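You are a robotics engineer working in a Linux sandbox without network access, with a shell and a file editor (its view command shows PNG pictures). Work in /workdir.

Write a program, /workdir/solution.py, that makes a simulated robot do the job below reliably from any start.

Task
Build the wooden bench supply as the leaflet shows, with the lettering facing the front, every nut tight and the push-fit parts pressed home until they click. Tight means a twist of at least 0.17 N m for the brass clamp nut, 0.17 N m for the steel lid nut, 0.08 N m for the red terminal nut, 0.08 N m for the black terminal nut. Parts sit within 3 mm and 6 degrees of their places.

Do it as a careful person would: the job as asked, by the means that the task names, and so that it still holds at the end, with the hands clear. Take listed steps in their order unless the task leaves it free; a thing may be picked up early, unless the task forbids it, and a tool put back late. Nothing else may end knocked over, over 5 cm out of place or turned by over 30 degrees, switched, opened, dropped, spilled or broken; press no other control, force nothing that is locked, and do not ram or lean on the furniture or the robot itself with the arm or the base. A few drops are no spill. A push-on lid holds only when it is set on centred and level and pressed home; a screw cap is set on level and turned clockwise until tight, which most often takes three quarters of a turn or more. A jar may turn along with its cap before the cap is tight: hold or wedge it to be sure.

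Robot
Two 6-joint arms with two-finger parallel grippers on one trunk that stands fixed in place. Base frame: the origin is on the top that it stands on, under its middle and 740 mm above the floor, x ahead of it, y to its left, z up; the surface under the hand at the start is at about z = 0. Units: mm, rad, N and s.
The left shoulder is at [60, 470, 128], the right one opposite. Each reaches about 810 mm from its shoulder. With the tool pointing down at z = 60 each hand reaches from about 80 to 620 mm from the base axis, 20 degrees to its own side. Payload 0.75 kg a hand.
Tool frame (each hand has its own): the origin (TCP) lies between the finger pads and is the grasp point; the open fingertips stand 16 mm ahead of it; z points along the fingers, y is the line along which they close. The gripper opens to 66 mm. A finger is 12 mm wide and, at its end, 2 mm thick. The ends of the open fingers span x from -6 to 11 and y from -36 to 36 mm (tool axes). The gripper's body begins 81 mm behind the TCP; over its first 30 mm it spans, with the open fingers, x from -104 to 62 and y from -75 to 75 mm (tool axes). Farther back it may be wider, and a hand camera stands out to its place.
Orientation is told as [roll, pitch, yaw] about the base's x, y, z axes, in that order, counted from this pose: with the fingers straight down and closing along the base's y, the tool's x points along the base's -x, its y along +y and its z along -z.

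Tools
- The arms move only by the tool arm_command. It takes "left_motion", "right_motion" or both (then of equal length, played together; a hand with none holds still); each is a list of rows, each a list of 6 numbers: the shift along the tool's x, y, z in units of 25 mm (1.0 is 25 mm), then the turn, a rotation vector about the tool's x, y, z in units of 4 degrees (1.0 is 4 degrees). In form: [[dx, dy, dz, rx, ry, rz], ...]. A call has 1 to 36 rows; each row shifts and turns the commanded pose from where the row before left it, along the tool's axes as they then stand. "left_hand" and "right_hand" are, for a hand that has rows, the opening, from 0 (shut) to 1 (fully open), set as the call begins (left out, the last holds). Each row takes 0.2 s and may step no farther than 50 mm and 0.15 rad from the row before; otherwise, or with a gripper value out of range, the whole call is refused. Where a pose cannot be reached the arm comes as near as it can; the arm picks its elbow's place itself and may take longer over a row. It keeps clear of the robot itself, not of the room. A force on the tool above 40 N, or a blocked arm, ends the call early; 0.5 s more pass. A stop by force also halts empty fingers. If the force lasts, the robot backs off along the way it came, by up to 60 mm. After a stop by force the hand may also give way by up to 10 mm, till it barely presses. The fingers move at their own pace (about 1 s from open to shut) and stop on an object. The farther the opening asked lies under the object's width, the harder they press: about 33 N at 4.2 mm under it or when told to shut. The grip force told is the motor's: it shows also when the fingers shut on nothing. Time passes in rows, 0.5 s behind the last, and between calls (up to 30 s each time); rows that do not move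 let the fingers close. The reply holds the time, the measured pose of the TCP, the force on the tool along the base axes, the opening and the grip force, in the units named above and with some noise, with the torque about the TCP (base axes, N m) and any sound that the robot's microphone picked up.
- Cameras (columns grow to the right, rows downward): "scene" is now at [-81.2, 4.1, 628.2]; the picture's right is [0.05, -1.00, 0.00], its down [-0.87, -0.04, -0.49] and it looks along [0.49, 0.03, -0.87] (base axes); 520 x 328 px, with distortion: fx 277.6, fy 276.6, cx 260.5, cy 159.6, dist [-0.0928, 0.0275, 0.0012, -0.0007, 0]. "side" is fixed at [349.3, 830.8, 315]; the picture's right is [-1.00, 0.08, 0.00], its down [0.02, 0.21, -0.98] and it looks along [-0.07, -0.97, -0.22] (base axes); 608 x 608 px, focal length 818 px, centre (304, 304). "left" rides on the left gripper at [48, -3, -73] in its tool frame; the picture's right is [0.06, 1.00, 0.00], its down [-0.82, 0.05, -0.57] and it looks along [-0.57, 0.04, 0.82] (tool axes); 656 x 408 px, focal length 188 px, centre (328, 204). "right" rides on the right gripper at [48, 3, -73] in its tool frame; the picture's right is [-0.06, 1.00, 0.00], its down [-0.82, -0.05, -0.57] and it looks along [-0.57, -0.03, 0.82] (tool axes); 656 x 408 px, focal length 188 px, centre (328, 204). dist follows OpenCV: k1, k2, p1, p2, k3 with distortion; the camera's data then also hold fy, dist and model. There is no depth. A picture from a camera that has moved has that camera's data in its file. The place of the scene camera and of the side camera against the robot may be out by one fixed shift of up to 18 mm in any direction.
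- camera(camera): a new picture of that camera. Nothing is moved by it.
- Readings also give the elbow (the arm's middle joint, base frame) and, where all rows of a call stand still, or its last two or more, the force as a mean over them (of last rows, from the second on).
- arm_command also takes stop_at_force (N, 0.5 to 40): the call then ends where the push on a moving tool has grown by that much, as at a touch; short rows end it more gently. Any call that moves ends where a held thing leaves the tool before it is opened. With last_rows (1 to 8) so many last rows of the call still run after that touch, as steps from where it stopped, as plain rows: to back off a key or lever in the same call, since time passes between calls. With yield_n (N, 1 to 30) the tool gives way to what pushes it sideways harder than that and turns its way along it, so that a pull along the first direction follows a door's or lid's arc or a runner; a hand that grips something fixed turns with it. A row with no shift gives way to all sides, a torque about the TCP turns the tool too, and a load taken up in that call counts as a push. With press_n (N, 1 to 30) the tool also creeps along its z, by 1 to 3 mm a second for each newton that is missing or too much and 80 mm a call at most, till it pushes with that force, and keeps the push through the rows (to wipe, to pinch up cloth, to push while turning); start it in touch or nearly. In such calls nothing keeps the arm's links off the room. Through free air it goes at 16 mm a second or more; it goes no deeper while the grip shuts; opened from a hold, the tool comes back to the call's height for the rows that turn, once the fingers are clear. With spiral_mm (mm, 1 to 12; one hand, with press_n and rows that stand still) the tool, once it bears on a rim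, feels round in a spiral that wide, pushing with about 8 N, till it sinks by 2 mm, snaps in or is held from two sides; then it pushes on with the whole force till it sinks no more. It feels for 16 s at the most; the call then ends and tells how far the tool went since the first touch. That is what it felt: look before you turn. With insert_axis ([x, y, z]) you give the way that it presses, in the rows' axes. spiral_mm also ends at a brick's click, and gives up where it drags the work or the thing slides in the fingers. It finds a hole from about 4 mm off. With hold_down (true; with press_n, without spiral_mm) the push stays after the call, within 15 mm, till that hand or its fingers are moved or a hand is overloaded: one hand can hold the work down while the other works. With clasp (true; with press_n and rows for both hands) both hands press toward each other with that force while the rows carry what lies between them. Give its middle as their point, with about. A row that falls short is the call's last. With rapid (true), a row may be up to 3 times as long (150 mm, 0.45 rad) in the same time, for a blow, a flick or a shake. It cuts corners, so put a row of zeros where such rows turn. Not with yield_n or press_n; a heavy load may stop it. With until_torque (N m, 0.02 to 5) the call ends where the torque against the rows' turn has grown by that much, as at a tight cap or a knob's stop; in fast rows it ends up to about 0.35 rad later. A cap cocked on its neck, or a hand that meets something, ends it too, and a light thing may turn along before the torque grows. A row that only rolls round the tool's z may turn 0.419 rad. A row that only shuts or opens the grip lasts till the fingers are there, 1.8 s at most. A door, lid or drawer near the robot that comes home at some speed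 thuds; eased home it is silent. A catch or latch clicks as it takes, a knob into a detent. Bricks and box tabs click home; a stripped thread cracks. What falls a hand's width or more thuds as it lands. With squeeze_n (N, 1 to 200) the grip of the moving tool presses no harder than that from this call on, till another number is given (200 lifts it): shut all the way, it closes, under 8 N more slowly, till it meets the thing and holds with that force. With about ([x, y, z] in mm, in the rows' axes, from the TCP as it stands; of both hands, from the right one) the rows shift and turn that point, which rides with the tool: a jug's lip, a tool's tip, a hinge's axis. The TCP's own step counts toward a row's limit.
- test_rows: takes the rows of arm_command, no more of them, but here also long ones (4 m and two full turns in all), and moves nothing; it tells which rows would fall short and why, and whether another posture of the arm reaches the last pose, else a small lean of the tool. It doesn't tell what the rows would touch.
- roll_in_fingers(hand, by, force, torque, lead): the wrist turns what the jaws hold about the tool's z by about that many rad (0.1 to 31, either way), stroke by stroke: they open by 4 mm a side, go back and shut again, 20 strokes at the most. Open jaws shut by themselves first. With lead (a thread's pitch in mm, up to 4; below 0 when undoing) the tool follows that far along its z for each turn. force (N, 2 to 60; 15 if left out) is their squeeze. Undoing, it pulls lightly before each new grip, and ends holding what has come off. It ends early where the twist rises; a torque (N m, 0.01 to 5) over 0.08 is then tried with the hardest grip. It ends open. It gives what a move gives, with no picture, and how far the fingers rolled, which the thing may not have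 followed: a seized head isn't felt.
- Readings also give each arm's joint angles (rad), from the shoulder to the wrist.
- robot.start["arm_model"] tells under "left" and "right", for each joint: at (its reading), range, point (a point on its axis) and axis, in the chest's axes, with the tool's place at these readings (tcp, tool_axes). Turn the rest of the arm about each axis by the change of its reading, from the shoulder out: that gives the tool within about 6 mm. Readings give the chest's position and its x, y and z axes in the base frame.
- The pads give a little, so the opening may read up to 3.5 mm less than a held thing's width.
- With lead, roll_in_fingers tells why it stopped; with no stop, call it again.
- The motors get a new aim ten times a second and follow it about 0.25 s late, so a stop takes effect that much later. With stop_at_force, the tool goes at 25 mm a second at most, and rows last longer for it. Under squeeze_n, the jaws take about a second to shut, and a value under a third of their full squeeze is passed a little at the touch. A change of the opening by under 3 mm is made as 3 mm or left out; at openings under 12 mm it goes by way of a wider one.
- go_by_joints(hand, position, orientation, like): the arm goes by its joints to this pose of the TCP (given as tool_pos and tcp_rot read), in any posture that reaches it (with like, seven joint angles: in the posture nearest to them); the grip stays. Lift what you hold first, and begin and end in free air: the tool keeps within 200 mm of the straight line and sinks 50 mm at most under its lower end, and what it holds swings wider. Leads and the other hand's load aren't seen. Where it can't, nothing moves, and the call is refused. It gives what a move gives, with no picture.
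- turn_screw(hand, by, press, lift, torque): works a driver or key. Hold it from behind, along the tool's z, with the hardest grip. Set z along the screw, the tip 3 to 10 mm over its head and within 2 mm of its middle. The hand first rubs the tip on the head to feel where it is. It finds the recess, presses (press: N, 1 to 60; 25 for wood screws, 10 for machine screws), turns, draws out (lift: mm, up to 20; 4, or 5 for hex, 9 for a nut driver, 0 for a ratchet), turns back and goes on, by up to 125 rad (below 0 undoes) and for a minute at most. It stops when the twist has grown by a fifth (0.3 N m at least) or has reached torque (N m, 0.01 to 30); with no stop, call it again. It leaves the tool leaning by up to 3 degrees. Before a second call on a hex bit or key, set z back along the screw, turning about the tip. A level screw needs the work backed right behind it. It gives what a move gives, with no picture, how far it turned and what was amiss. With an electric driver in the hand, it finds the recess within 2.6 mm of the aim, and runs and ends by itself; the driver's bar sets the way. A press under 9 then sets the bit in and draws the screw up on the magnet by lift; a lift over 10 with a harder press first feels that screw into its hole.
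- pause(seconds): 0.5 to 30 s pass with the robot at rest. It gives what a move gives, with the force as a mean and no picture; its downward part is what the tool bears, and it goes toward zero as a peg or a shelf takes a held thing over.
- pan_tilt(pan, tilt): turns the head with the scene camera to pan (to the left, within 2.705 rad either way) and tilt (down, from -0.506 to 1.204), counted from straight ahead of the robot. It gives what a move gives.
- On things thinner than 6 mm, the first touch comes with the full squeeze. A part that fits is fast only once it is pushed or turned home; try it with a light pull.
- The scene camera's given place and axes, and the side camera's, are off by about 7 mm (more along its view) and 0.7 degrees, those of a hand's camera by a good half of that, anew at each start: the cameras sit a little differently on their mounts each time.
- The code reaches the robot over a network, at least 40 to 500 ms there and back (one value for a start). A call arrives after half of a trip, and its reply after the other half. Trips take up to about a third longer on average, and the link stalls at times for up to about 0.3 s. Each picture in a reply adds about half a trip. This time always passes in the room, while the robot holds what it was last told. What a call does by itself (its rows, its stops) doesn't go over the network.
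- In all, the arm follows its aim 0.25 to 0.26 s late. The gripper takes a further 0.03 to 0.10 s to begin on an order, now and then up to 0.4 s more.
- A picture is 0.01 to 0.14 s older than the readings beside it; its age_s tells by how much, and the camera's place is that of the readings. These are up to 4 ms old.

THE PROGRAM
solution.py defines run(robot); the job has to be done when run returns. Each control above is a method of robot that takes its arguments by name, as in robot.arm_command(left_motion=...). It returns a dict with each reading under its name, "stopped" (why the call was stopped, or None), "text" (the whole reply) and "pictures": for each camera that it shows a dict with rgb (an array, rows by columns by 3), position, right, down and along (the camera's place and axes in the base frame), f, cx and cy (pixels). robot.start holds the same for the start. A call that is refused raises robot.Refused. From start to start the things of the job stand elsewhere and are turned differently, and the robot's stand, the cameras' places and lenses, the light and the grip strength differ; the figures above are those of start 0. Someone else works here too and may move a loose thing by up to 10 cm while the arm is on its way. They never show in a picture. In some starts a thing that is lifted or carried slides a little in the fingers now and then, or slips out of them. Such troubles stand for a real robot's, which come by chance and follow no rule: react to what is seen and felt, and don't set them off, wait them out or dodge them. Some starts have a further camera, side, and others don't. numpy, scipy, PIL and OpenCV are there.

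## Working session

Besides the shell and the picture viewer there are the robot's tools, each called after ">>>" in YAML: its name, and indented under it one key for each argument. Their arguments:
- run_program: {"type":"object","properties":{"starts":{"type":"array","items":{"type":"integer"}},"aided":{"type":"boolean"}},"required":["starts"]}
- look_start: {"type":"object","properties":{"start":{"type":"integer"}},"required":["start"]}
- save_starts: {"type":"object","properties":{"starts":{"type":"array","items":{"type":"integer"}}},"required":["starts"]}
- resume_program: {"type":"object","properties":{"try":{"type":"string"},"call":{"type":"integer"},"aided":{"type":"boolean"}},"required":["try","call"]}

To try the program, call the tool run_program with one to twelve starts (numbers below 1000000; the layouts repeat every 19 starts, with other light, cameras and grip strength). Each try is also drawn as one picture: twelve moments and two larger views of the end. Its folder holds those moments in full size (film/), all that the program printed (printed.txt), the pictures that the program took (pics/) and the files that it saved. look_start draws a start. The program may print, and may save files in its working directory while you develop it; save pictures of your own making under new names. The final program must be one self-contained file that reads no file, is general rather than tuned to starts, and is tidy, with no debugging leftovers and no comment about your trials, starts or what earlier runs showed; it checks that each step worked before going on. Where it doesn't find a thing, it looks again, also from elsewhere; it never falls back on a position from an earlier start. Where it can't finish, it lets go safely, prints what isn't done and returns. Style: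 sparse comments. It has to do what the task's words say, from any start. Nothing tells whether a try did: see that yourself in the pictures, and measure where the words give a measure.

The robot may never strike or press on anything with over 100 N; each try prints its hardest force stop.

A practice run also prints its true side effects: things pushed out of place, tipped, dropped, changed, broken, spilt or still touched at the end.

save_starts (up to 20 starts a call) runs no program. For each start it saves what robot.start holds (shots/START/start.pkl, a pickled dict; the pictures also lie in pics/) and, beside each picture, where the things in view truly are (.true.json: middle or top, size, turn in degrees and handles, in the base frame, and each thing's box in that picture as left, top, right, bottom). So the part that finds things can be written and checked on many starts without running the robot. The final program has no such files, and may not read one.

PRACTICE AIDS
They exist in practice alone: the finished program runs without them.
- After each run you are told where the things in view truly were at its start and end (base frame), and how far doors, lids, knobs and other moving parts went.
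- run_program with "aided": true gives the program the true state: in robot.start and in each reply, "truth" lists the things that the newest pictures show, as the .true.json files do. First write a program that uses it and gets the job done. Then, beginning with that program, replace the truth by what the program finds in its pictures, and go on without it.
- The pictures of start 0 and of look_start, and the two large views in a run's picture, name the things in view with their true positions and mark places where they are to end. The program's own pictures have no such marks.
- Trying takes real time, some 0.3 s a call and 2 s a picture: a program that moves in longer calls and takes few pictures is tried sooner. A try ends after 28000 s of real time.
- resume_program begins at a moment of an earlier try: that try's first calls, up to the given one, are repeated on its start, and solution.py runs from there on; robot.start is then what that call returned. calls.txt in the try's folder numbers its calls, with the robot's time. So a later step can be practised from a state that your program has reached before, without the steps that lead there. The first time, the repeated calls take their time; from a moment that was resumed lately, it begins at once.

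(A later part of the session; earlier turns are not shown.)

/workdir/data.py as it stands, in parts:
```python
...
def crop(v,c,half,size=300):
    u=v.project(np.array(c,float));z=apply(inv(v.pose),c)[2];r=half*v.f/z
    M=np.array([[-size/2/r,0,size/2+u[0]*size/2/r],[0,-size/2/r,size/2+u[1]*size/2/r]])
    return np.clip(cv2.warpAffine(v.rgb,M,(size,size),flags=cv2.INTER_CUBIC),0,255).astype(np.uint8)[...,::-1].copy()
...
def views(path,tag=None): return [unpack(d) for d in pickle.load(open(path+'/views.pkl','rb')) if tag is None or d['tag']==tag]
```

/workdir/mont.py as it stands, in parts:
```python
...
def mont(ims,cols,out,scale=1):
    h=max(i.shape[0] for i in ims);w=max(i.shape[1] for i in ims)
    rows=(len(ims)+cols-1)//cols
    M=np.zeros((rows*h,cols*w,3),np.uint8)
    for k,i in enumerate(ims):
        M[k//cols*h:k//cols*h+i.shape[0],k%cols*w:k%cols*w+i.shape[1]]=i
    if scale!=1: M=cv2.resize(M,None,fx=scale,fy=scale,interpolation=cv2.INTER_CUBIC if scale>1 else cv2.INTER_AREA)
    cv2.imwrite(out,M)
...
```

```bash
cd /workdir && head -20 $(ls -d runs/*_start7 | tail -1)/printed.txt
```

```text
transformer right cost 0.9 score 0.41 moved [-1.7  3.9 -8.4  3.4  1.5 -0. ]
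  gap 56.8 held 0.31 [-1.7 -0.   0.6  0.6 -2.4 -0.1] vs plan [-2.2 -0.   0.7  0.6 -2.4 -0.1]
  host 0.47 [-0.1 -0.4  0.2 -0.  -0.1 -0. ] held 0.30 [-0.2 -0.  -0.   0.4 -0.6  0.2]
  close_in 1.06 7 [ 0.7 -0.8 43.   0.1 -0.5  0. ]
   dip [ 0.1 -0.8 42.1  0.2 -0.3  0. ] F [-3.1 -4.3 -2.7] M [  9. -11.  -1.] 56.8 
   dip [ 0.6  0.1 41.8  0.3 -0.3  0. ] F [-1.   0.  -2.6] M [-6.  1.  2.] 56.8 
   down [ 0.6  1.5  8.6  0.5 -0.3 -0.2] F [0.7 1.4 5.9] M [-10.   7.  -5.] 56.8 
([([4.7, 39.9, 44.0], 'yaw', -15, 'tilt', 6, [26.0, 63.0])], [301.0, -66.0], -89.0)
ck transformer 94
disc left cost 2.6 score 0.43 moved [-2.4  1.7 -2.   0.2 -0.3 -0. ]
  gap 41.5 held 0.60 [-0.2 -0.1  0.1  0.2 -0.3 -0. ] vs plan [-2.3 -0.1 -1.1  0.2 -0.4 -0. ]
  host 0.40 [-0.3  0.5  0.   0.1 -0.   0. ] held 0.66 [ 0.2 -0.2 -0.2  0.7  0.  -0.1]
  close_in 0.72 7 [ 0.3  0.1 19.6 -0.6 -0.1  0.1]
   dip [ 1.2 -1.3 19.6 -0.9 -0.3  0. ] F [ 3.5 -5.  15.8] M [21. -5.  6.] 41.5 
   dip [ 1.2 -1.4 19.6 -0.9 -0.2  0. ] F [-2.7  6.9 13.7] M [ 11. -16.   8.] 41.5 
   down [-0.3 -1.8  2.9 -0.3  0.2  0.2] F [-2.7  4.2 -0.8] M [ 1. -3. -2.] 7.8 stopped in row 7 (left hand): the held thing left the tool; the commanded pose is now the measured one
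([([32.9, 53.4, 33.0], 'yaw', 26, 'tilt', 66, [12.0, 54.0])], [301.0, -66.0], -89.0)
ck disc 128
brass nut right cost 0.1 score 0.42 moved [-0.2  2.4 -5.1  0.9 -0.9 -0. ]
  gap 22.3 held 0.42 [-1.7 -0.1  0.5 -0.  -2.1 -0. ] vs plan [ 0.4 -0.1  1.  -0.  -1.  -0. ]
```

```bash
cd /workdir && python3 - <<'E'
from data import *
V=views('runs/018_start7');ims=[]
for v in V: ims.append(crop(v,(341,-65,62),32,330))
for f in sorted(glob.glob('runs/018_start7/o/*pick*'))+sorted(glob.glob('runs/018_start7/o/*held*')):
    if 'disc' in f: continue
    im=cv2.imread(f);ims+=[im[:,k:k+330] for k in range(0,im.shape[1],330)]
for f in sorted(glob.glob('runs/018_start7/o/*')):
    if 'disc' in f: continue
    print(f)
fs=sorted(glob.glob('runs/018_start7/o/*'))
for f in (fs[0],fs[1],fs[8],fs[9]):
    im=cv2.imread(f);ims+=[im[:,k:k+330] for k in range(0,im.shape[1],330)]
mont(ims,5,'v/a.png')
E
```

```text
runs/018_start7/o/001_transformer.png
runs/018_start7/o/002_transformer.png
runs/018_start7/o/003_transformer.png
runs/018_start7/o/004_transformer.png
runs/018_start7/o/009_brass.png
runs/018_start7/o/010_brass.png
runs/018_start7/o/011_brass.png
runs/018_start7/o/012_brass.png
```

View /workdir/v/a.png

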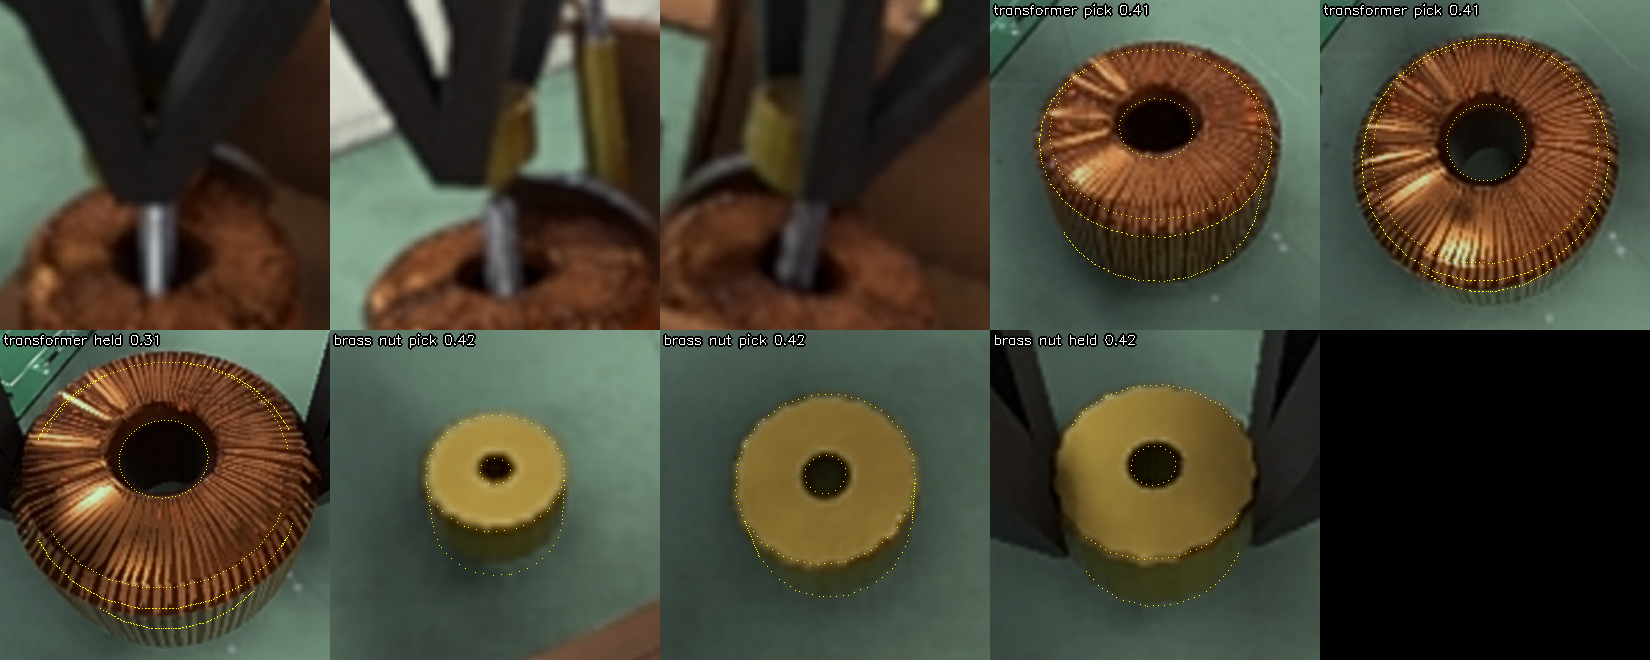

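```bash
cd /workdir && ls && wc -l src/*.py *.py
```

```text
__pycache__
an1.py
an2.py
an3.py
ba0.py
build.py
cal.py
cal0.py
data.py
dev.py
e1.py
e2.py
e3.py
e4.py
e5.py
fing0.py
fing1.py
fitall.py
fitcase.py
fitcase2.py
geo.py
mont.py
pics
plot.py
rec.py
resume.txt
runs
shots
show.py
solution.py
src
src_old
start0
t.py
tools_truth.py
up.py
v
xdev.py
xlib.py
xskill.py
    80 src/a_base.py
    73 src/b_kin.py
   110 src/c_shape.py
   193 src/d_view.py
   135 src/e_models.py
    62 src/f_find.py
   165 src/g_arm.py
   114 src/h_calib.py
    71 src/i_kit.py
    56 src/j_world.py
    89 src/k_plan.py
    67 src/m_job.py
    25 an1.py
    32 an2.py
    18 an3.py
    28 ba0.py
     5 build.py
    60 cal.py
    14 cal0.py
    44 data.py
    52 dev.py
    30 e1.py
    31 e2.py
    32 e3.py
    19 e4.py
    17 e5.py
    20 fing0.py
    50 fing1.py
    85 fitall.py
    26 fitcase.py
    29 fitcase2.py
    14 geo.py
    11 mont.py
     7 plot.py
    14 rec.py
     9 show.py
  1348 solution.py
    13 t.py
    14 tools_truth.py
     8 up.py
    63 xdev.py
    35 xlib.py
    23 xskill.py
  3391 total
```

```bash
cd /workdir && cat src/a_base.py src/b_kin.py src/c_shape.py
```

```text
"""Builds the wooden bench supply with two arms, guided by the hand cameras."""
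import functools
import itertools

import cv2
import numpy as np
from scipy.optimize import least_squares
from scipy.spatial.transform import Rotation

DEG = np.pi / 180
X, Y, Z = np.eye(3)
DOWN = np.diag([-1.0, 1.0, -1.0])
norm = np.linalg.norm


def unit(v):
    return np.asarray(v, float) / max(norm(v), 1e-9)


def rot(v):
    return cv2.Rodrigues(np.asarray(v, float))[0]


def rotvec(R):
    return Rotation.from_matrix(R[:3, :3]).as_rotvec()


def frame(p=(0, 0, 0), R=None):
    T = np.eye(4)
    T[:3, 3] = p
    if R is not None:
        T[:3, :3] = R[:3, :3]
    return T


def spin(axis, degrees):
    return frame(R=rot(np.asarray(axis, float) * degrees * DEG))


def shift(x=0.0, y=0.0, z=0.0):
    return frame((x, y, z))


def inv(T):
    return frame(-T[:3, :3].T @ T[:3, 3], T[:3, :3].T)


def apply(T, points):
    return np.asarray(points, float) @ T[:3, :3].T + T[:3, 3]


def nudge(T, d):
    """Shifts and turns a pose about its own origin, in the outer frame's axes."""
    return frame(T[:3, 3] + d[:3], rot(d[3:]) @ T[:3, :3])


def gap6(A, B):
    """The nudge that takes pose A to pose B."""
    return np.r_[B[:3, 3] - A[:3, 3], rotvec(B[:3, :3] @ A[:3, :3].T)]


def raised(T, mm):
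    return shift(z=mm) @ T


def wrap(a, period=360.0):
    return (a + period / 2) % period - period / 2


def heading(v):
    return np.arctan2(v[1], v[0]) / DEG


def tilt_of(v, axis=Z):
    return np.arccos(np.clip(unit(v) @ unit(axis), -1, 1)) / DEG


def lean(a, b):
    """The least rotation that takes direction a to direction b."""
    return rot(unit(np.cross(a, b)) * tilt_of(a, b) * DEG)
# ---------------------------------------------------------------- arm geometry

SIDE = {'left': -1, 'right': 1}
UPPER, CRANK, FORE, HAND = 305.94, 0.1974, 300.0, 199.8
JOINT_LOW = np.array([-3.05, -1.81, 0.035, -3.05, -1.83, -3.05])
JOINT_HIGH = np.array([3.05, 1.22, 3.10, 3.05, 2.199, 3.05])
STRETCHED = 0.6


def shoulder(hand):
    return np.array([60.0, -470.0 * SIDE[hand], 128.0])


def links(hand, q):
    """The frames behind each of the six joints; the last one is the tool's."""
    s = SIDE[hand]
    waist = frame(shoulder(hand), rot(Z * s * q[0]))
    upper = waist @ frame(R=rot(Y * q[1]))
    elbow = upper @ frame(UPPER * np.array([np.sin(CRANK), 0, np.cos(CRANK)]), rot(Y * q[2]))
    fore = elbow @ frame(Z * FORE, rot(Z * s * q[3]))
    wrist = fore @ frame(R=rot(Y * q[4]))
    return waist, upper, elbow, fore, wrist, wrist @ frame(Z * HAND, rot(Z * s * q[5]))


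def forward(hand, q):
    return links(hand, q)[-1]


def joints(hand, T):
    """Joint angles of the elbow-up posture for a tool pose, or None beyond the arm's length."""
    s = SIDE[hand]
    w = T[:3, 3] - HAND * T[:3, 2] - shoulder(hand)
    d = norm(w)
    if not 60 < d < UPPER + FORE - 0.5:
        return None
    turn = np.arctan2(w[1], w[0])
    upper = np.arctan2(np.hypot(w[0], w[1]), w[2]) - np.arccos((UPPER ** 2 + d ** 2 - FORE ** 2) / (2 * UPPER * d))
    fore = upper + np.arccos((d ** 2 - UPPER ** 2 - FORE ** 2) / (2 * UPPER * FORE))
    W = (rot(Z * turn) @ rot(Y * fore)).T @ T[:3, :3]
    return np.array([s * turn, upper - CRANK, fore - upper + CRANK, s * np.arctan2(W[1, 2], W[0, 2]),
                     np.arccos(np.clip(W[2, 2], -1, 1)), s * np.arctan2(W[2, 1], -W[2, 0])])


def slack(hand, T):
    """How far a tool pose is from the arm's limits, in rad; below 0 it is out of reach."""
    q = joints(hand, T)
    if q is None:
        return -1.0
    return min((q - JOINT_LOW).min(), (JOINT_HIGH - q).min(), q[2] - STRETCHED, q[4] - 0.25, 1.7 - abs(q[3]))


def jacobian(hand, q):
    """How each joint shifts and turns the tool."""
    frames = links(hand, q)
    axes = np.array([T[:3, k] for T, k in zip(frames, (2, 1, 1, 2, 1, 2))])
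    axes[[0, 3, 5]] *= SIDE[hand]
    return np.c_[np.cross(axes, frames[-1][:3, 3] - np.array([T[:3, 3] for T in frames])), axes].T


def tool(p, yaw=0.0, pitch=0.0, roll=0.0):
    """A tool pose counted from fingers down, with the camera on the side away from the yaw."""
    return frame(p, rot(Z * yaw * DEG) @ rot(Y * pitch * DEG) @ rot(X * roll * DEG) @ DOWN)


def within_reach(hand, T):
    """Leans the tool outward about its point until the arm can hold it there."""
    out = unit(np.cross(T[:3, 3] - shoulder(hand), Z))
    for degrees in range(0, 60, 2):
        leaned = frame(T[:3, 3], rot(out * degrees * DEG) @ T[:3, :3])
        q = joints(hand, leaned)
        if q is not None and q[2] > STRETCHED and q[4] < JOINT_HIGH[4] - 0.03:
            break
    return leaned
# ---------------------------------------------------------------- solid shapes

FILM = 0.004


class Solid:
    """A convex prism between two matching outlines; a decal is one of no thickness."""

    def __init__(self, low, high, colour, smooth=False, decal=False, weight=1.0):
        self.low, self.high = np.array(low, float), np.array(high, float)
        self.colour, self.smooth, self.decal, self.weight = colour, smooth, decal, weight

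    def moved(self, T):
        return Solid(apply(T, self.low), apply(T, self.high), self.colour, self.smooth, self.decal, self.weight)


def prism(outline, z0, z1, colour, top=None, **kind):
    top = outline if top is None else top
    return Solid(np.c_[outline, np.full(len(outline), z0)], np.c_[top, np.full(len(top), z1)], colour, **kind)


def rectangle(x0, x1, y0, y1):
    return [(x0, y0), (x1, y0), (x1, y1), (x0, y1)]


def circle(x, y, r, n=20):
    a = np.arange(n) * 2 * np.pi / n
    return np.c_[np.cos(a), np.sin(a)] * r * (1 + 3.3 / n ** 2) + (x, y)


def box(x0, x1, y0, y1, z0, z1, colour, **kind):
    return prism(rectangle(x0, x1, y0, y1), z0, z1, colour, **kind)


def rod(x, y, r, z0, z1, colour, top=None, n=20, **kind):
    return prism(circle(x, y, r, n), z0, z1, colour, circle(x, y, top or r, n), smooth=True, **kind)


def decal(outline, z, colour, layer=1, **kind):
    return prism(outline, z - FILM, z + layer * FILM, colour, decal=True, **kind)


class Shape:
    """A union of solids that rays can be cast at. A matt one shows no edges within one colour."""

    def __init__(self, solids, matt=False):
        self.solids, self.matt = solids, matt
        planes, edges, self.first = [], [], []
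        for s in solids:
            n, k = len(s.low), len(planes)
            middle = (s.low.mean(0) + s.high.mean(0)) / 2
            up = np.cross(s.high - s.high.mean(0), np.roll(s.high, -1, 0) - s.high.mean(0)).sum(0)
            sides = np.cross(np.roll(s.high, -1, 0) - s.low, s.high - np.roll(s.low, -1, 0))
            down = np.cross(s.low - s.low.mean(0), np.roll(s.low, -1, 0) - s.low.mean(0)).sum(0)
            for normal, point in zip([*sides, down, up], [*s.low, s.low[0], s.high[0]]):
                normal = unit(normal) * np.sign(normal @ (point - middle))
                planes.append([*normal, normal @ point, s.colour])
            self.first.append(k)
            for i in range(n):
                j = (i + 1) % n
                edges.append([*s.high[i], *s.high[j], k + (n + 1 if s.decal else i), k + n + 1, 0, s.weight])
                if not s.decal:
                    edges.append([*s.low[i], *s.low[j], k + i, k + n, 0, s.weight])
                    edges.append([*s.low[j], *s.high[j], k + i, k + j, s.smooth, s.weight])
        planes, edges = np.array(planes), np.array(edges)
        self.wire = edges[edges[:, 8] == 0, :6].reshape(-1, 2, 3)
        edges = edges[edges[:, 9] > 0]
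        self.normal, self.offset, self.colour = planes[:, :3], planes[:, 3], planes[:, 4].astype(int)
        self.ends = edges[:, :6].reshape(-1, 2, 3)
        self.faces, self.smooth, self.edge_weight = edges[:, 6:8].astype(int), edges[:, 8] > 0, edges[:, 9]
        self.last = self.first[1:] + [len(planes)]
        corners = [np.r_[s.low, s.high] for s in solids]
        self.corners = np.vstack(corners)
        self.middles = np.array([(c.min(0) + c.max(0)) / 2 for c in corners])
        self.radii = np.array([norm(c - m, axis=1).max() for c, m in zip(corners, self.middles)])
        self.middle = (self.corners.min(0) + self.corners.max(0)) / 2
        self.radius = norm(self.corners - self.middle, axis=1).max()

    def cast(self, origin, rays):
        """For each ray, how many ray lengths away the first face lies, and which face it is."""
        depth, face = np.full(len(rays), np.inf), np.full(len(rays), -1)
        to = self.middles - origin
        along = to @ (rays / norm(rays, axis=1)[:, None]).T
        near = ((to ** 2).sum(1) - self.radii ** 2)[:, None] < along ** 2
        room = self.offset - self.normal @ origin
        for k in np.flatnonzero(near.any(1)):
            i, a, b = np.flatnonzero(near[k]), self.first[k], self.last[k]
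            slope = self.normal[a:b] @ rays[i].T + 1e-12
            t = room[a:b, None] / slope
            entry = np.where(slope < 0, t, -np.inf)
            enter = entry.max(0)
            hit = (enter < np.where(slope > 0, t, np.inf).min(0)) & (enter > 0) & (enter < depth[i])
            depth[i[hit]], face[i[hit]] = enter[hit], a + entry[:, hit].argmax(0)
        return depth, face

    def distance(self, points, reach=25.0):
        """Each point's distance from the shape, up to reach; below 0 inside it."""
        out = np.full(len(points), reach)
        close = np.flatnonzero(norm(points - self.middle, axis=1) < self.radius + reach)
        near = norm(points[close] - self.middles[:, None], axis=2) < self.radii[:, None] + reach
        for k in np.flatnonzero(near.any(1)):
            i, a, b = close[near[k]], self.first[k], self.last[k]
            out[i] = np.minimum(out[i], (points[i] @ self.normal[a:b].T - self.offset[a:b]).max(1))
        return out

    @functools.lru_cache(None)
    def skin(self, spacing):
        """Points along the shape's edges."""
        points = np.vstack([np.linspace(a, b, int(norm(b - a) / spacing) + 2) for a, b in self.wire])
        return points[np.unique(np.rint(points / spacing * 1.5), axis=0, return_index=True)[1]]
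```

```bash
cd /workdir && cat src/d_view.py src/e_models.py
```

```text
# ---------------------------------------------------------------- pictures and pose fitting

class View:
    """A picture with its pinhole camera; pose takes camera axes to the world."""

    def __init__(self, picture, gains=1.0):
        rgb = np.ascontiguousarray(picture['rgb'])
        self.f, self.centre = float(picture['f']), np.array([picture['cx'], picture['cy']], float) - 0.5
        if np.any(picture.get('dist', 0)):
            K = np.array([[self.f, 0, self.centre[0]], [0, picture.get('fy', self.f), self.centre[1]], [0, 0, 1]])
            square = K.copy()
            square[1, 1] = self.f
            rgb = cv2.undistort(rgb, K, np.array(picture['dist'], float), None, square)
        self.rgb = rgb.astype(np.float32) * np.float32(gains)
        u, _, vt = np.linalg.svd(np.c_[picture['right'], picture['down'], picture['along']])
        self.pose = frame(picture['position'], u @ vt)
        self.size = np.array(rgb.shape[1::-1])
        self.blind = np.zeros(rgb.shape[:2], np.uint8)

    def pixels(self, points):
        """Pixels of points given in camera axes."""
        return points[..., :2] / np.maximum(points[..., 2:], 1e-3) * self.f + self.centre

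    def project(self, points):
        return self.pixels(apply(inv(self.pose), points))

    def rays(self, uv):
        uv = np.asarray(uv, float)
        return np.concatenate([(uv - self.centre) / self.f, np.ones_like(uv[..., :1])], -1)

    def on_level(self, uv, z=0.0):
        d = self.rays(uv) @ self.pose[:3, :3].T
        return self.pose[:3, 3] + d * (z - self.pose[2, 3]) / np.minimum(d[..., 2:], -1e-3)

    def sample(self, uv, image=None):
        uv = np.asarray(uv, np.float32)
        grid = uv.reshape(len(uv), -1, 2)
        image = self.rgb if image is None else image
        out = cv2.remap(image, grid, None, cv2.INTER_LINEAR, borderMode=cv2.BORDER_REPLICATE)
        return out.reshape(uv.shape[:-1] + image.shape[2:])

    def hide(self, things):
        coarse = np.mgrid[2:self.size[1]:4, 2:self.size[0]:4][::-1]
        hit = cast_all(self, things, coarse.reshape(2, -1).T)[3].reshape(coarse.shape[1:]) >= 0
        hit = cv2.dilate(hit.astype(np.uint8), np.ones((3, 3)))
        self.blind = cv2.resize(hit, self.blind.shape[::-1], interpolation=cv2.INTER_NEAREST)

    def sees(self, uv):
        inside = np.all((uv > 1) & (uv < self.size - 2), -1)
        ij = np.clip(np.rint(uv), 0, self.size - 1).astype(int)
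        return inside & (self.blind[ij[..., 1], ij[..., 0]] == 0)


@functools.lru_cache(None)
def colour_table():
    """For each material and colour, 0..1: how near the colour is to the material's range of looks."""
    seen = (np.mgrid[:56, :56, :56].reshape(3, -1).T * 5 + 2).astype(np.float32)
    table = []
    for looks in LOOKS:
        least = np.inf
        for a, b in zip(looks, looks[1:]):
            off = seen - a - np.clip((seen - a) @ (b - a) / ((b - a) @ (b - a)), 0, 1)[:, None] * (b - a)
            least = np.minimum(least, off.var(1) * 3 + 0.6 * off.mean(1) ** 2)
        table.append(1 / (1 + (least / (9 + 0.065 * norm(seen, axis=1)) ** 2) ** 2))
    return np.float32(table)


def likeness(seen, material):
    return colour_table()[material, np.clip(seen / 5, 0, 55).astype(int) @ (56 * 56, 56, 1)]


def cast_all(view, things, uv):
    """Depth, colour, normal and index of the nearest of some (shape, pose) at each pixel."""
    n = len(uv)
    depth, colour, normal, which = np.full(n, np.inf), np.full(n, -1), np.zeros((n, 3)), np.full(n, -1)
    rays = view.rays(uv)
    for k, (shape, T) in enumerate(things):
        C = inv(T) @ view.pose
        d, face = shape.cast(C[:3, 3], rays @ C[:3, :3].T)
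        hit = d < depth
        depth[hit], which[hit] = d[hit], k
        colour[hit], normal[hit] = shape.colour[face[hit]], shape.normal[face[hit]] @ T[:3, :3].T
    return depth, colour, normal, which


class Outline:
    """Points along those edges of a shape that a view should show, with the colours beside them."""

    def __init__(self, view, shape, T, others=(), spacing=2.5):
        self.view = view
        C = inv(view.pose) @ T
        facing = (shape.normal @ inv(C)[:3, 3] > shape.offset)[shape.faces]
        ends = apply(C, shape.ends)
        edge = np.flatnonzero(np.where(shape.smooth, facing.sum(1) == 1, facing.any(1)) & (ends[..., 2].max(1) > 15))
        length = norm(ends[edge, 1] - ends[edge, 0], axis=1) * view.f / np.maximum(ends[edge, :, 2].mean(1), 50)
        reach = np.cumsum(length)
        at = np.arange(spacing / 2, reach[-1] if len(reach) else 0, spacing)
        k = np.searchsorted(reach, at)
        self.edge, self.part = edge[k], (1 - (reach[k] - at) / length[k])[:, None]
        self.points = self.on(shape)
        q = apply(C, self.points)
        uv = view.pixels(q)
        tangent = view.pixels(q + 1e-3 * (ends[self.edge, 1] - ends[self.edge, 0])) - uv
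        self.across = tangent[:, ::-1] * (1, -1) / (norm(tangent, axis=1)[:, None] + 1e-12)
        keep = view.sees(uv) & (q[:, 2] > 15)
        self.select(keep)
        uv, z = uv[keep], q[keep, 2]
        sides = cast_all(view, [(shape, T), *others], np.r_[uv - 0.06 * self.across, uv + 0.06 * self.across])
        depth, colour, normal, which = (v.reshape(2, len(uv), *v.shape[1:]) for v in sides)
        flush = (normal[0] * normal[1]).sum(1) > 0.8
        same = colour[0] == colour[1]
        joined = depth.max(0) < z + 1.0
        self.colours, self.known = colour.T, np.isfinite(depth).T
        self.weight = shape.edge_weight[self.edge] * np.where(same & self.known.all(1), 0.6, 1.0)
        hidden = same & self.known.all(1) if shape.matt else flush & same & joined
        self.select((depth.min(0) > z - 0.8) & (which == 0).any(0) & ~hidden)

    def on(self, shape):
        return shape.ends[self.edge, 0] * (1 - self.part) + shape.ends[self.edge, 1] * self.part

    def select(self, keep):
        for name, value in list(vars(self).items()):
            if isinstance(value, np.ndarray):
                setattr(self, name, value[keep])

    def scan(self, T, span):
        """How much each place across each edge, within span pixels, looks like that edge."""
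        view = self.view
        self.uv = view.project(apply(T, self.points))
        s = np.arange(-2 * span - 4, 2 * span + 5) / 2
        line = self.uv[:, None] + s[:, None] * self.across[:, None]
        along = (self.across[:, ::-1] * (1, -1))[:, None]
        seen = (view.sample(line - along) + view.sample(line) + view.sample(line + along)) / 3
        step = norm(seen[:, 4:-2] - seen[:, 2:-4], axis=2)
        before, after = seen[:, :-6], seen[:, 6:]
        fits = 1.0
        for k, (own, other) in enumerate(((before, after), (after, before))):
            colour, known = self.colours[:, k, None], self.known[:, k, None]
            fits = fits * np.where(known, 0.15 + 0.85 * likeness(own, colour), 1.0)
            crossed = known & (self.colours[:, :1] != self.colours[:, 1:])
            fits = fits * np.where(crossed, 1 - 0.4 * np.clip(likeness(other, colour) - likeness(own, colour), 0, 1), 1)
        a, b, c = step[:, :-2], step[:, 1:-1], step[:, 2:]
        peak = (b >= a) & (b > c) & view.sees(line[:, 4:-4])
        self.offsets = s[4:-4] + 0.25 * (a - c) / np.minimum(a - 2 * b + c, -1e-6) * peak
        b = b / (seen[:, 4:-4].mean(2) + 25)
        self.match = peak * fits[:, 1:-1] * b ** 2 / (b ** 2 + 0.09 ** 2) * (0.6 + 0.4 * b / ((b * peak).max(1)[:, None] + 1e-6))

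    def pull(self, T, sigma):
        """Each point's distance to its likeliest edge, a weight, and the distance's change with the pose."""
        view = self.view
        world = apply(T, self.points)
        q = apply(inv(view.pose), world)
        moved = ((view.pixels(q) - self.uv) * self.across).sum(1)
        off = self.offsets - moved[:, None]
        vote = self.match * np.exp(-0.5 * (off / sigma) ** 2)
        total = vote.sum(1)
        slope = np.c_[self.across, -(self.across * q[:, :2]).sum(1) / q[:, 2]] * (view.f / q[:, 2:])
        slope = slope @ view.pose[:3, :3].T
        self.support = vote.max(1)
        return (vote * off).sum(1) / (total + 1e-9), self.weight * total / (total + 0.15), \
            np.c_[slope, np.cross(world - T[:3, 3], slope)]


def belief(mm, degrees, axes=np.eye(3)):
    """A pose's precision matrix, from its spreads along and about some axes."""
    A = np.kron(np.eye(2), axes[:3, :3])
    return A @ np.diag(1 / np.r_[np.broadcast_to(mm, 3), np.broadcast_to(degrees, 3) * DEG] ** 2.0) @ A.T


class Fit:
    """The pose at which a shape's edges best match one or more views."""

    def __init__(self, shape, views, guess, prior, others=(), spans=(6, 3, 2), anchor=None, spacing=2.5):
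        anchor = guess if anchor is None else anchor
        T, self.precision, self.score, self.count = guess, prior, 0.0, 0
        for span in spans:
            outlines = [Outline(v, shape, T, others, spacing) for v in views]
            self.outlines = outlines = [o for o in outlines if len(o.points) > 3]
            if not outlines:
                break
            for o in outlines:
                o.scan(T, span)
            for sigma in np.geomspace(0.5 * span, max(0.2 * span, 0.5), 6):
                off, weight, J = (np.concatenate(v) for v in zip(*(o.pull(T, sigma) for o in outlines)))
                weight = weight / (1.0 + 0.3 * sigma ** 2)
                self.precision = J.T @ (J * weight[:, None]) + prior
                T = nudge(T, np.linalg.solve(self.precision, J.T @ (off * weight) + prior @ gap6(T, anchor)))
        for o in self.outlines:
            o.pull(T, 0.7)
            self.count += o.weight.sum()
            self.score += o.support @ o.weight
        self.score /= max(self.count, 10)
        self.pose = T
# ---------------------------------------------------------------- the kit, in mm and rgb

LOOKS = []


def material(*looks):
    """A material by its colours from shade to glare; a single colour stands for a matt one."""
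    looks = np.float32(looks)
    LOOKS.append(looks if len(looks) > 1 else looks * np.float32([[0.45], [1], [1.45]]))
    return len(LOOKS) - 1


MAT, WOOD, PINE = material((120, 150, 130)), material((150, 98, 64)), material((185, 135, 88))
BLACK, FOAM, CREAM = material((15, 15, 16), (48, 48, 50), (75, 75, 80)), material((62, 62, 72)), material((200, 190, 165))
WHITE = material((95, 90, 90), (205, 195, 195), (250, 250, 245))
STEEL = material((55, 58, 62), (110, 105, 120), (170, 170, 180), (250, 250, 250))
BRASS = material((60, 50, 22), (135, 100, 40), (200, 150, 55), (255, 210, 85), (228, 228, 130), (235, 235, 215))
COPPER = material((50, 35, 15), (110, 60, 25), (175, 95, 45), (240, 150, 85))
RED = material((85, 22, 20), (200, 48, 44), (250, 90, 80))
BLUE = material((22, 40, 85), (55, 95, 190), (100, 150, 245))
NAVY = material((20, 22, 45), (45, 48, 98), (90, 95, 150))
GREEN = material((14, 55, 32), (30, 115, 68), (70, 160, 110))
HOLE, DISPLAY = material((10, 10, 10), (60, 60, 50), (100, 90, 70)), material((35, 18, 20), (75, 35, 38), (130, 60, 60))
SIDES = (-1, 1)


@functools.lru_cache(None)
def fingers(gap):
    knee = rectangle(-18.0, 17.2, 4.7, 23.2)
    one = [prism(knee, -29, 16.5, BLACK, rectangle(-1.3, 8.9, 0, 0.9)),
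           prism(rectangle(-27.2, 17, 7.3, 27), -54, -29, BLACK, knee),
           rod(15.5, -51.5, 13, -27.5, -6, BLACK, weight=0).moved(spin(X, 90)),
           box(-21, 20.5, 6, 27, -79, -54, BLACK, weight=0)]
    one = [s.moved(shift(y=gap / 2)) for s in one]
    return Shape(one + [s.moved(np.diag([1.0, -1, 1, 1])) for s in one], matt=True)


@functools.lru_cache(None)
def gripper_body():
    s = [box(x, x + 11, -78, 78, -105, -79, BLACK) for x in range(-22, 22, 11)]
    s += [box(x, x + 14, -21, 21, -100, -72, BLACK) for x in range(22, 64, 14)]
    s += [box(x, x + 11, -35, 35, -140, -100, BLACK) for x in range(-110, 22, 11)]
    return Shape(s + [box(-25, 25, -30, 30, -215, -140, BLACK)])


def post(x, y, r, z0, z1, colour=STEEL, tip=1.0):
    return [rod(x, y, r, z0, z1 - 3 * tip, colour, n=12), rod(x, y, r, z1 - 3 * tip, z1, colour, top=r - tip, n=12)]


def case_solids():
    s = [box(-75, 75, -85, 85, 2, 10, WOOD), rod(0, 42, 27, 10, 10.6, BLACK, n=32),
         rod(0, 42, 7, 10.6, 28, WHITE), rod(0, 42, 2.6, 28, 55, STEEL, n=12)]
    for k in SIDES:
        s += [box(70 * k, 75 * k, -85, 85, 10, 70, WOOD), box(66 * k, 70 * k, -77.2, 77.2, 10, 70, WOOD),
              rod(54 * k, 62, 3.6, 10, 68.5, BRASS, n=12), *post(54 * k, 62, 2.5, 68.5, 90.3)]
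        s += [box(66 * k, 70 * k, 80.8 * j, 85 * j, 10, 70, WOOD) for j in SIDES]
        s += [rod(46 * k, y, 3.5, 10, 19, WHITE, n=12) for y in (-24, -48)]
    return s


def lid_solids():
    s, x = [], -75
    for x0, x1, half in ((-58.1, -13.2, 13.1), (-2.1, 18.15, 6.1), (37.2, 50.5, 9.5)):
        s += [box(x, x0, -85, 85, -4, 0, WOOD), box(x0, x1, -85, -12 - half, -4, 0, WOOD), box(x0, x1, half - 12, 85, -4, 0, WOOD)]
        x = x1
    s += [box(x, 75, -85, 85, -4, 0, WOOD), box(-29.5, 29.5, 28.75, 40.25, 17, 27, PINE)]
    for k in SIDES:
        s += [decal(circle(54 * k, 62, 2.7, 12), 0, HOLE), box(20.4 * k, 29.5 * k, 29.5, 39.5, 0, 17, PINE)]
    for x, colour in ((-48, RED), (-8, BLACK)):
        s += [rod(x, -58, 8.7, 0, 3.8, colour), rod(x, -58, 2.3, 3.8, 13.5, BRASS, n=12)]
    return s + [rod(44, -58, 5, 0, 2, STEEL, n=12), rod(44, -58, 2.5, 2, 13.5, STEEL, n=12)]


def board_solids():
    a = np.linspace(-36, 36, 5) * DEG
    s = [box(-52, 52, -21, 21, -1.6, 0, GREEN), box(-4.8, 4.8, -18.7, -3.3, 0, 14, BLUE), box(-4.7, 4.7, 5.3, 16.8, 0, 4.9, BLACK),
         decal(np.r_[[(-22, 0)], np.c_[-22 - 15.3 * np.cos(a), 15.3 * np.sin(a)]], 0, WHITE)]
    s += [decal(circle(46 * k, 12 * k, 2.1, 10), 0, HOLE, weight=0.5) for k in SIDES]
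    return s + [decal(circle(x, 0, 1, 8), 0, HOLE, 2, weight=0.5) for x in (-27, -17, 11, 37)]


def sink_solids():
    s = [box(-16, 16, -4, 0, 0, 30, STEEL), box(-5, 5, -8.5, -4, 3, 17, BLACK, weight=0.3)]
    s += [box(7.6 * k - 0.8, 7.6 * k + 0.8, 0, 8.7, 0, 30, STEEL) for k in range(-2, 3)]
    return s + [rod(13 * k, 0, 0.8, -5, 0, STEEL, n=8) for k in SIDES]


def capacitor_solids():
    s = [rod(0, 0, 11, 0, 30, NAVY, n=24), decal(circle(0, 0, 8.6), 30, STEEL), box(-11.1, -10, -3, 3, 3.5, 29.5, WHITE)]
    return s + [rod(5 * k, 0, 0.8, -5, 0, STEEL, n=8) for k in SIDES]


def plug_solids(cap, body, colour):
    """A part that clicks into the lid; cap and body are half width, half depth and height."""
    (a, b, high), (c, d, low) = cap, body
    return [box(-a, a, -b, b, 0, high, colour), box(-c, c, -d, d, 1.2 - low, 0, BLACK),
            prism(rectangle(1.2 - c, c - 1.2, 1.2 - d, d - 1.2), -low, 1.2 - low, BLACK, rectangle(-c, c, -d, d))]


def switch_solids():
    rocker = np.array(rectangle(-6, 6, -9, 9))
    return plug_solids((8, 11, 7.8), (6.3, 9.5, 12), RED) + [Solid(np.c_[rocker, [7] * 4], np.c_[rocker, (8.2, 8.2, 12, 12)], RED)]


def voltmeter_solids():
    return plug_solids((24.3, 14.9, 8.7), (22.2, 13, 14), BLACK) + [
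        decal(rectangle(-21, 21, -10, 10), 8.7, DISPLAY, weight=0.3), decal(rectangle(-21.1, 21.1, -14.1, -11.05), 8.7, WHITE)]


def nut_solids(r, height, colour, bore=2.7):
    return [rod(0, 0, r, 0, height, colour), decal(circle(0, 0, bore, 12), height, HOLE)]


def transformer_solids():
    return [rod(0, 0, 25, 0, 3.5, COPPER, top=27.8, n=28, weight=0.5), rod(0, 0, 27.8, 3.5, 27, COPPER, n=28),
            rod(0, 0, 27.8, 27, 30, COPPER, top=25, n=28, weight=0.5), decal(circle(0, 0, 8.8), 30, HOLE)]


def disc_solids():
    return [rod(0, 0, 21.6, 0, 2.2, STEEL, n=28), rod(0, 0, 9.6, 2.2, 4, STEEL, weight=0.5), decal(circle(0, 0, 3.1, 12), 4, HOLE)]


def rack_solids():
    s = [box(-57.3, 57.3, -179, 60, 0, 6, PINE), box(-57, 2, -238, -179, 0, 6, PINE), box(-47.7, 47.7, -146.6, -122.7, 6, 16, FOAM),
         rod(-28, -209, 10, 6, 16, PINE, weight=0)]
    for k in SIDES:
        s += [box(27 * k, 36 * k, -76.6, -43, 6, 18, PINE)] + [box(-42.5, 42.5, y + 1.7 * k, y + 9 * k, 6, 22, PINE) for y in (0, 45)]
    return s


def stand_solids():
    """The robot's own camera post and arm bases."""
    mast = Solid(np.c_[circle(0, 0, 24), [110] * 20], np.c_[circle(-170, 0, 24), [620] * 20], BLACK)
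    return [mast, rod(0, 0, 50, 0, 45, BLACK), rod(0, 0, 36, 45, 110, BLACK),
            *(rod(60, 470 * k, r, 0, z, BLACK) for k in SIDES for r, z in ((108, 14), (75, 170)))]
```

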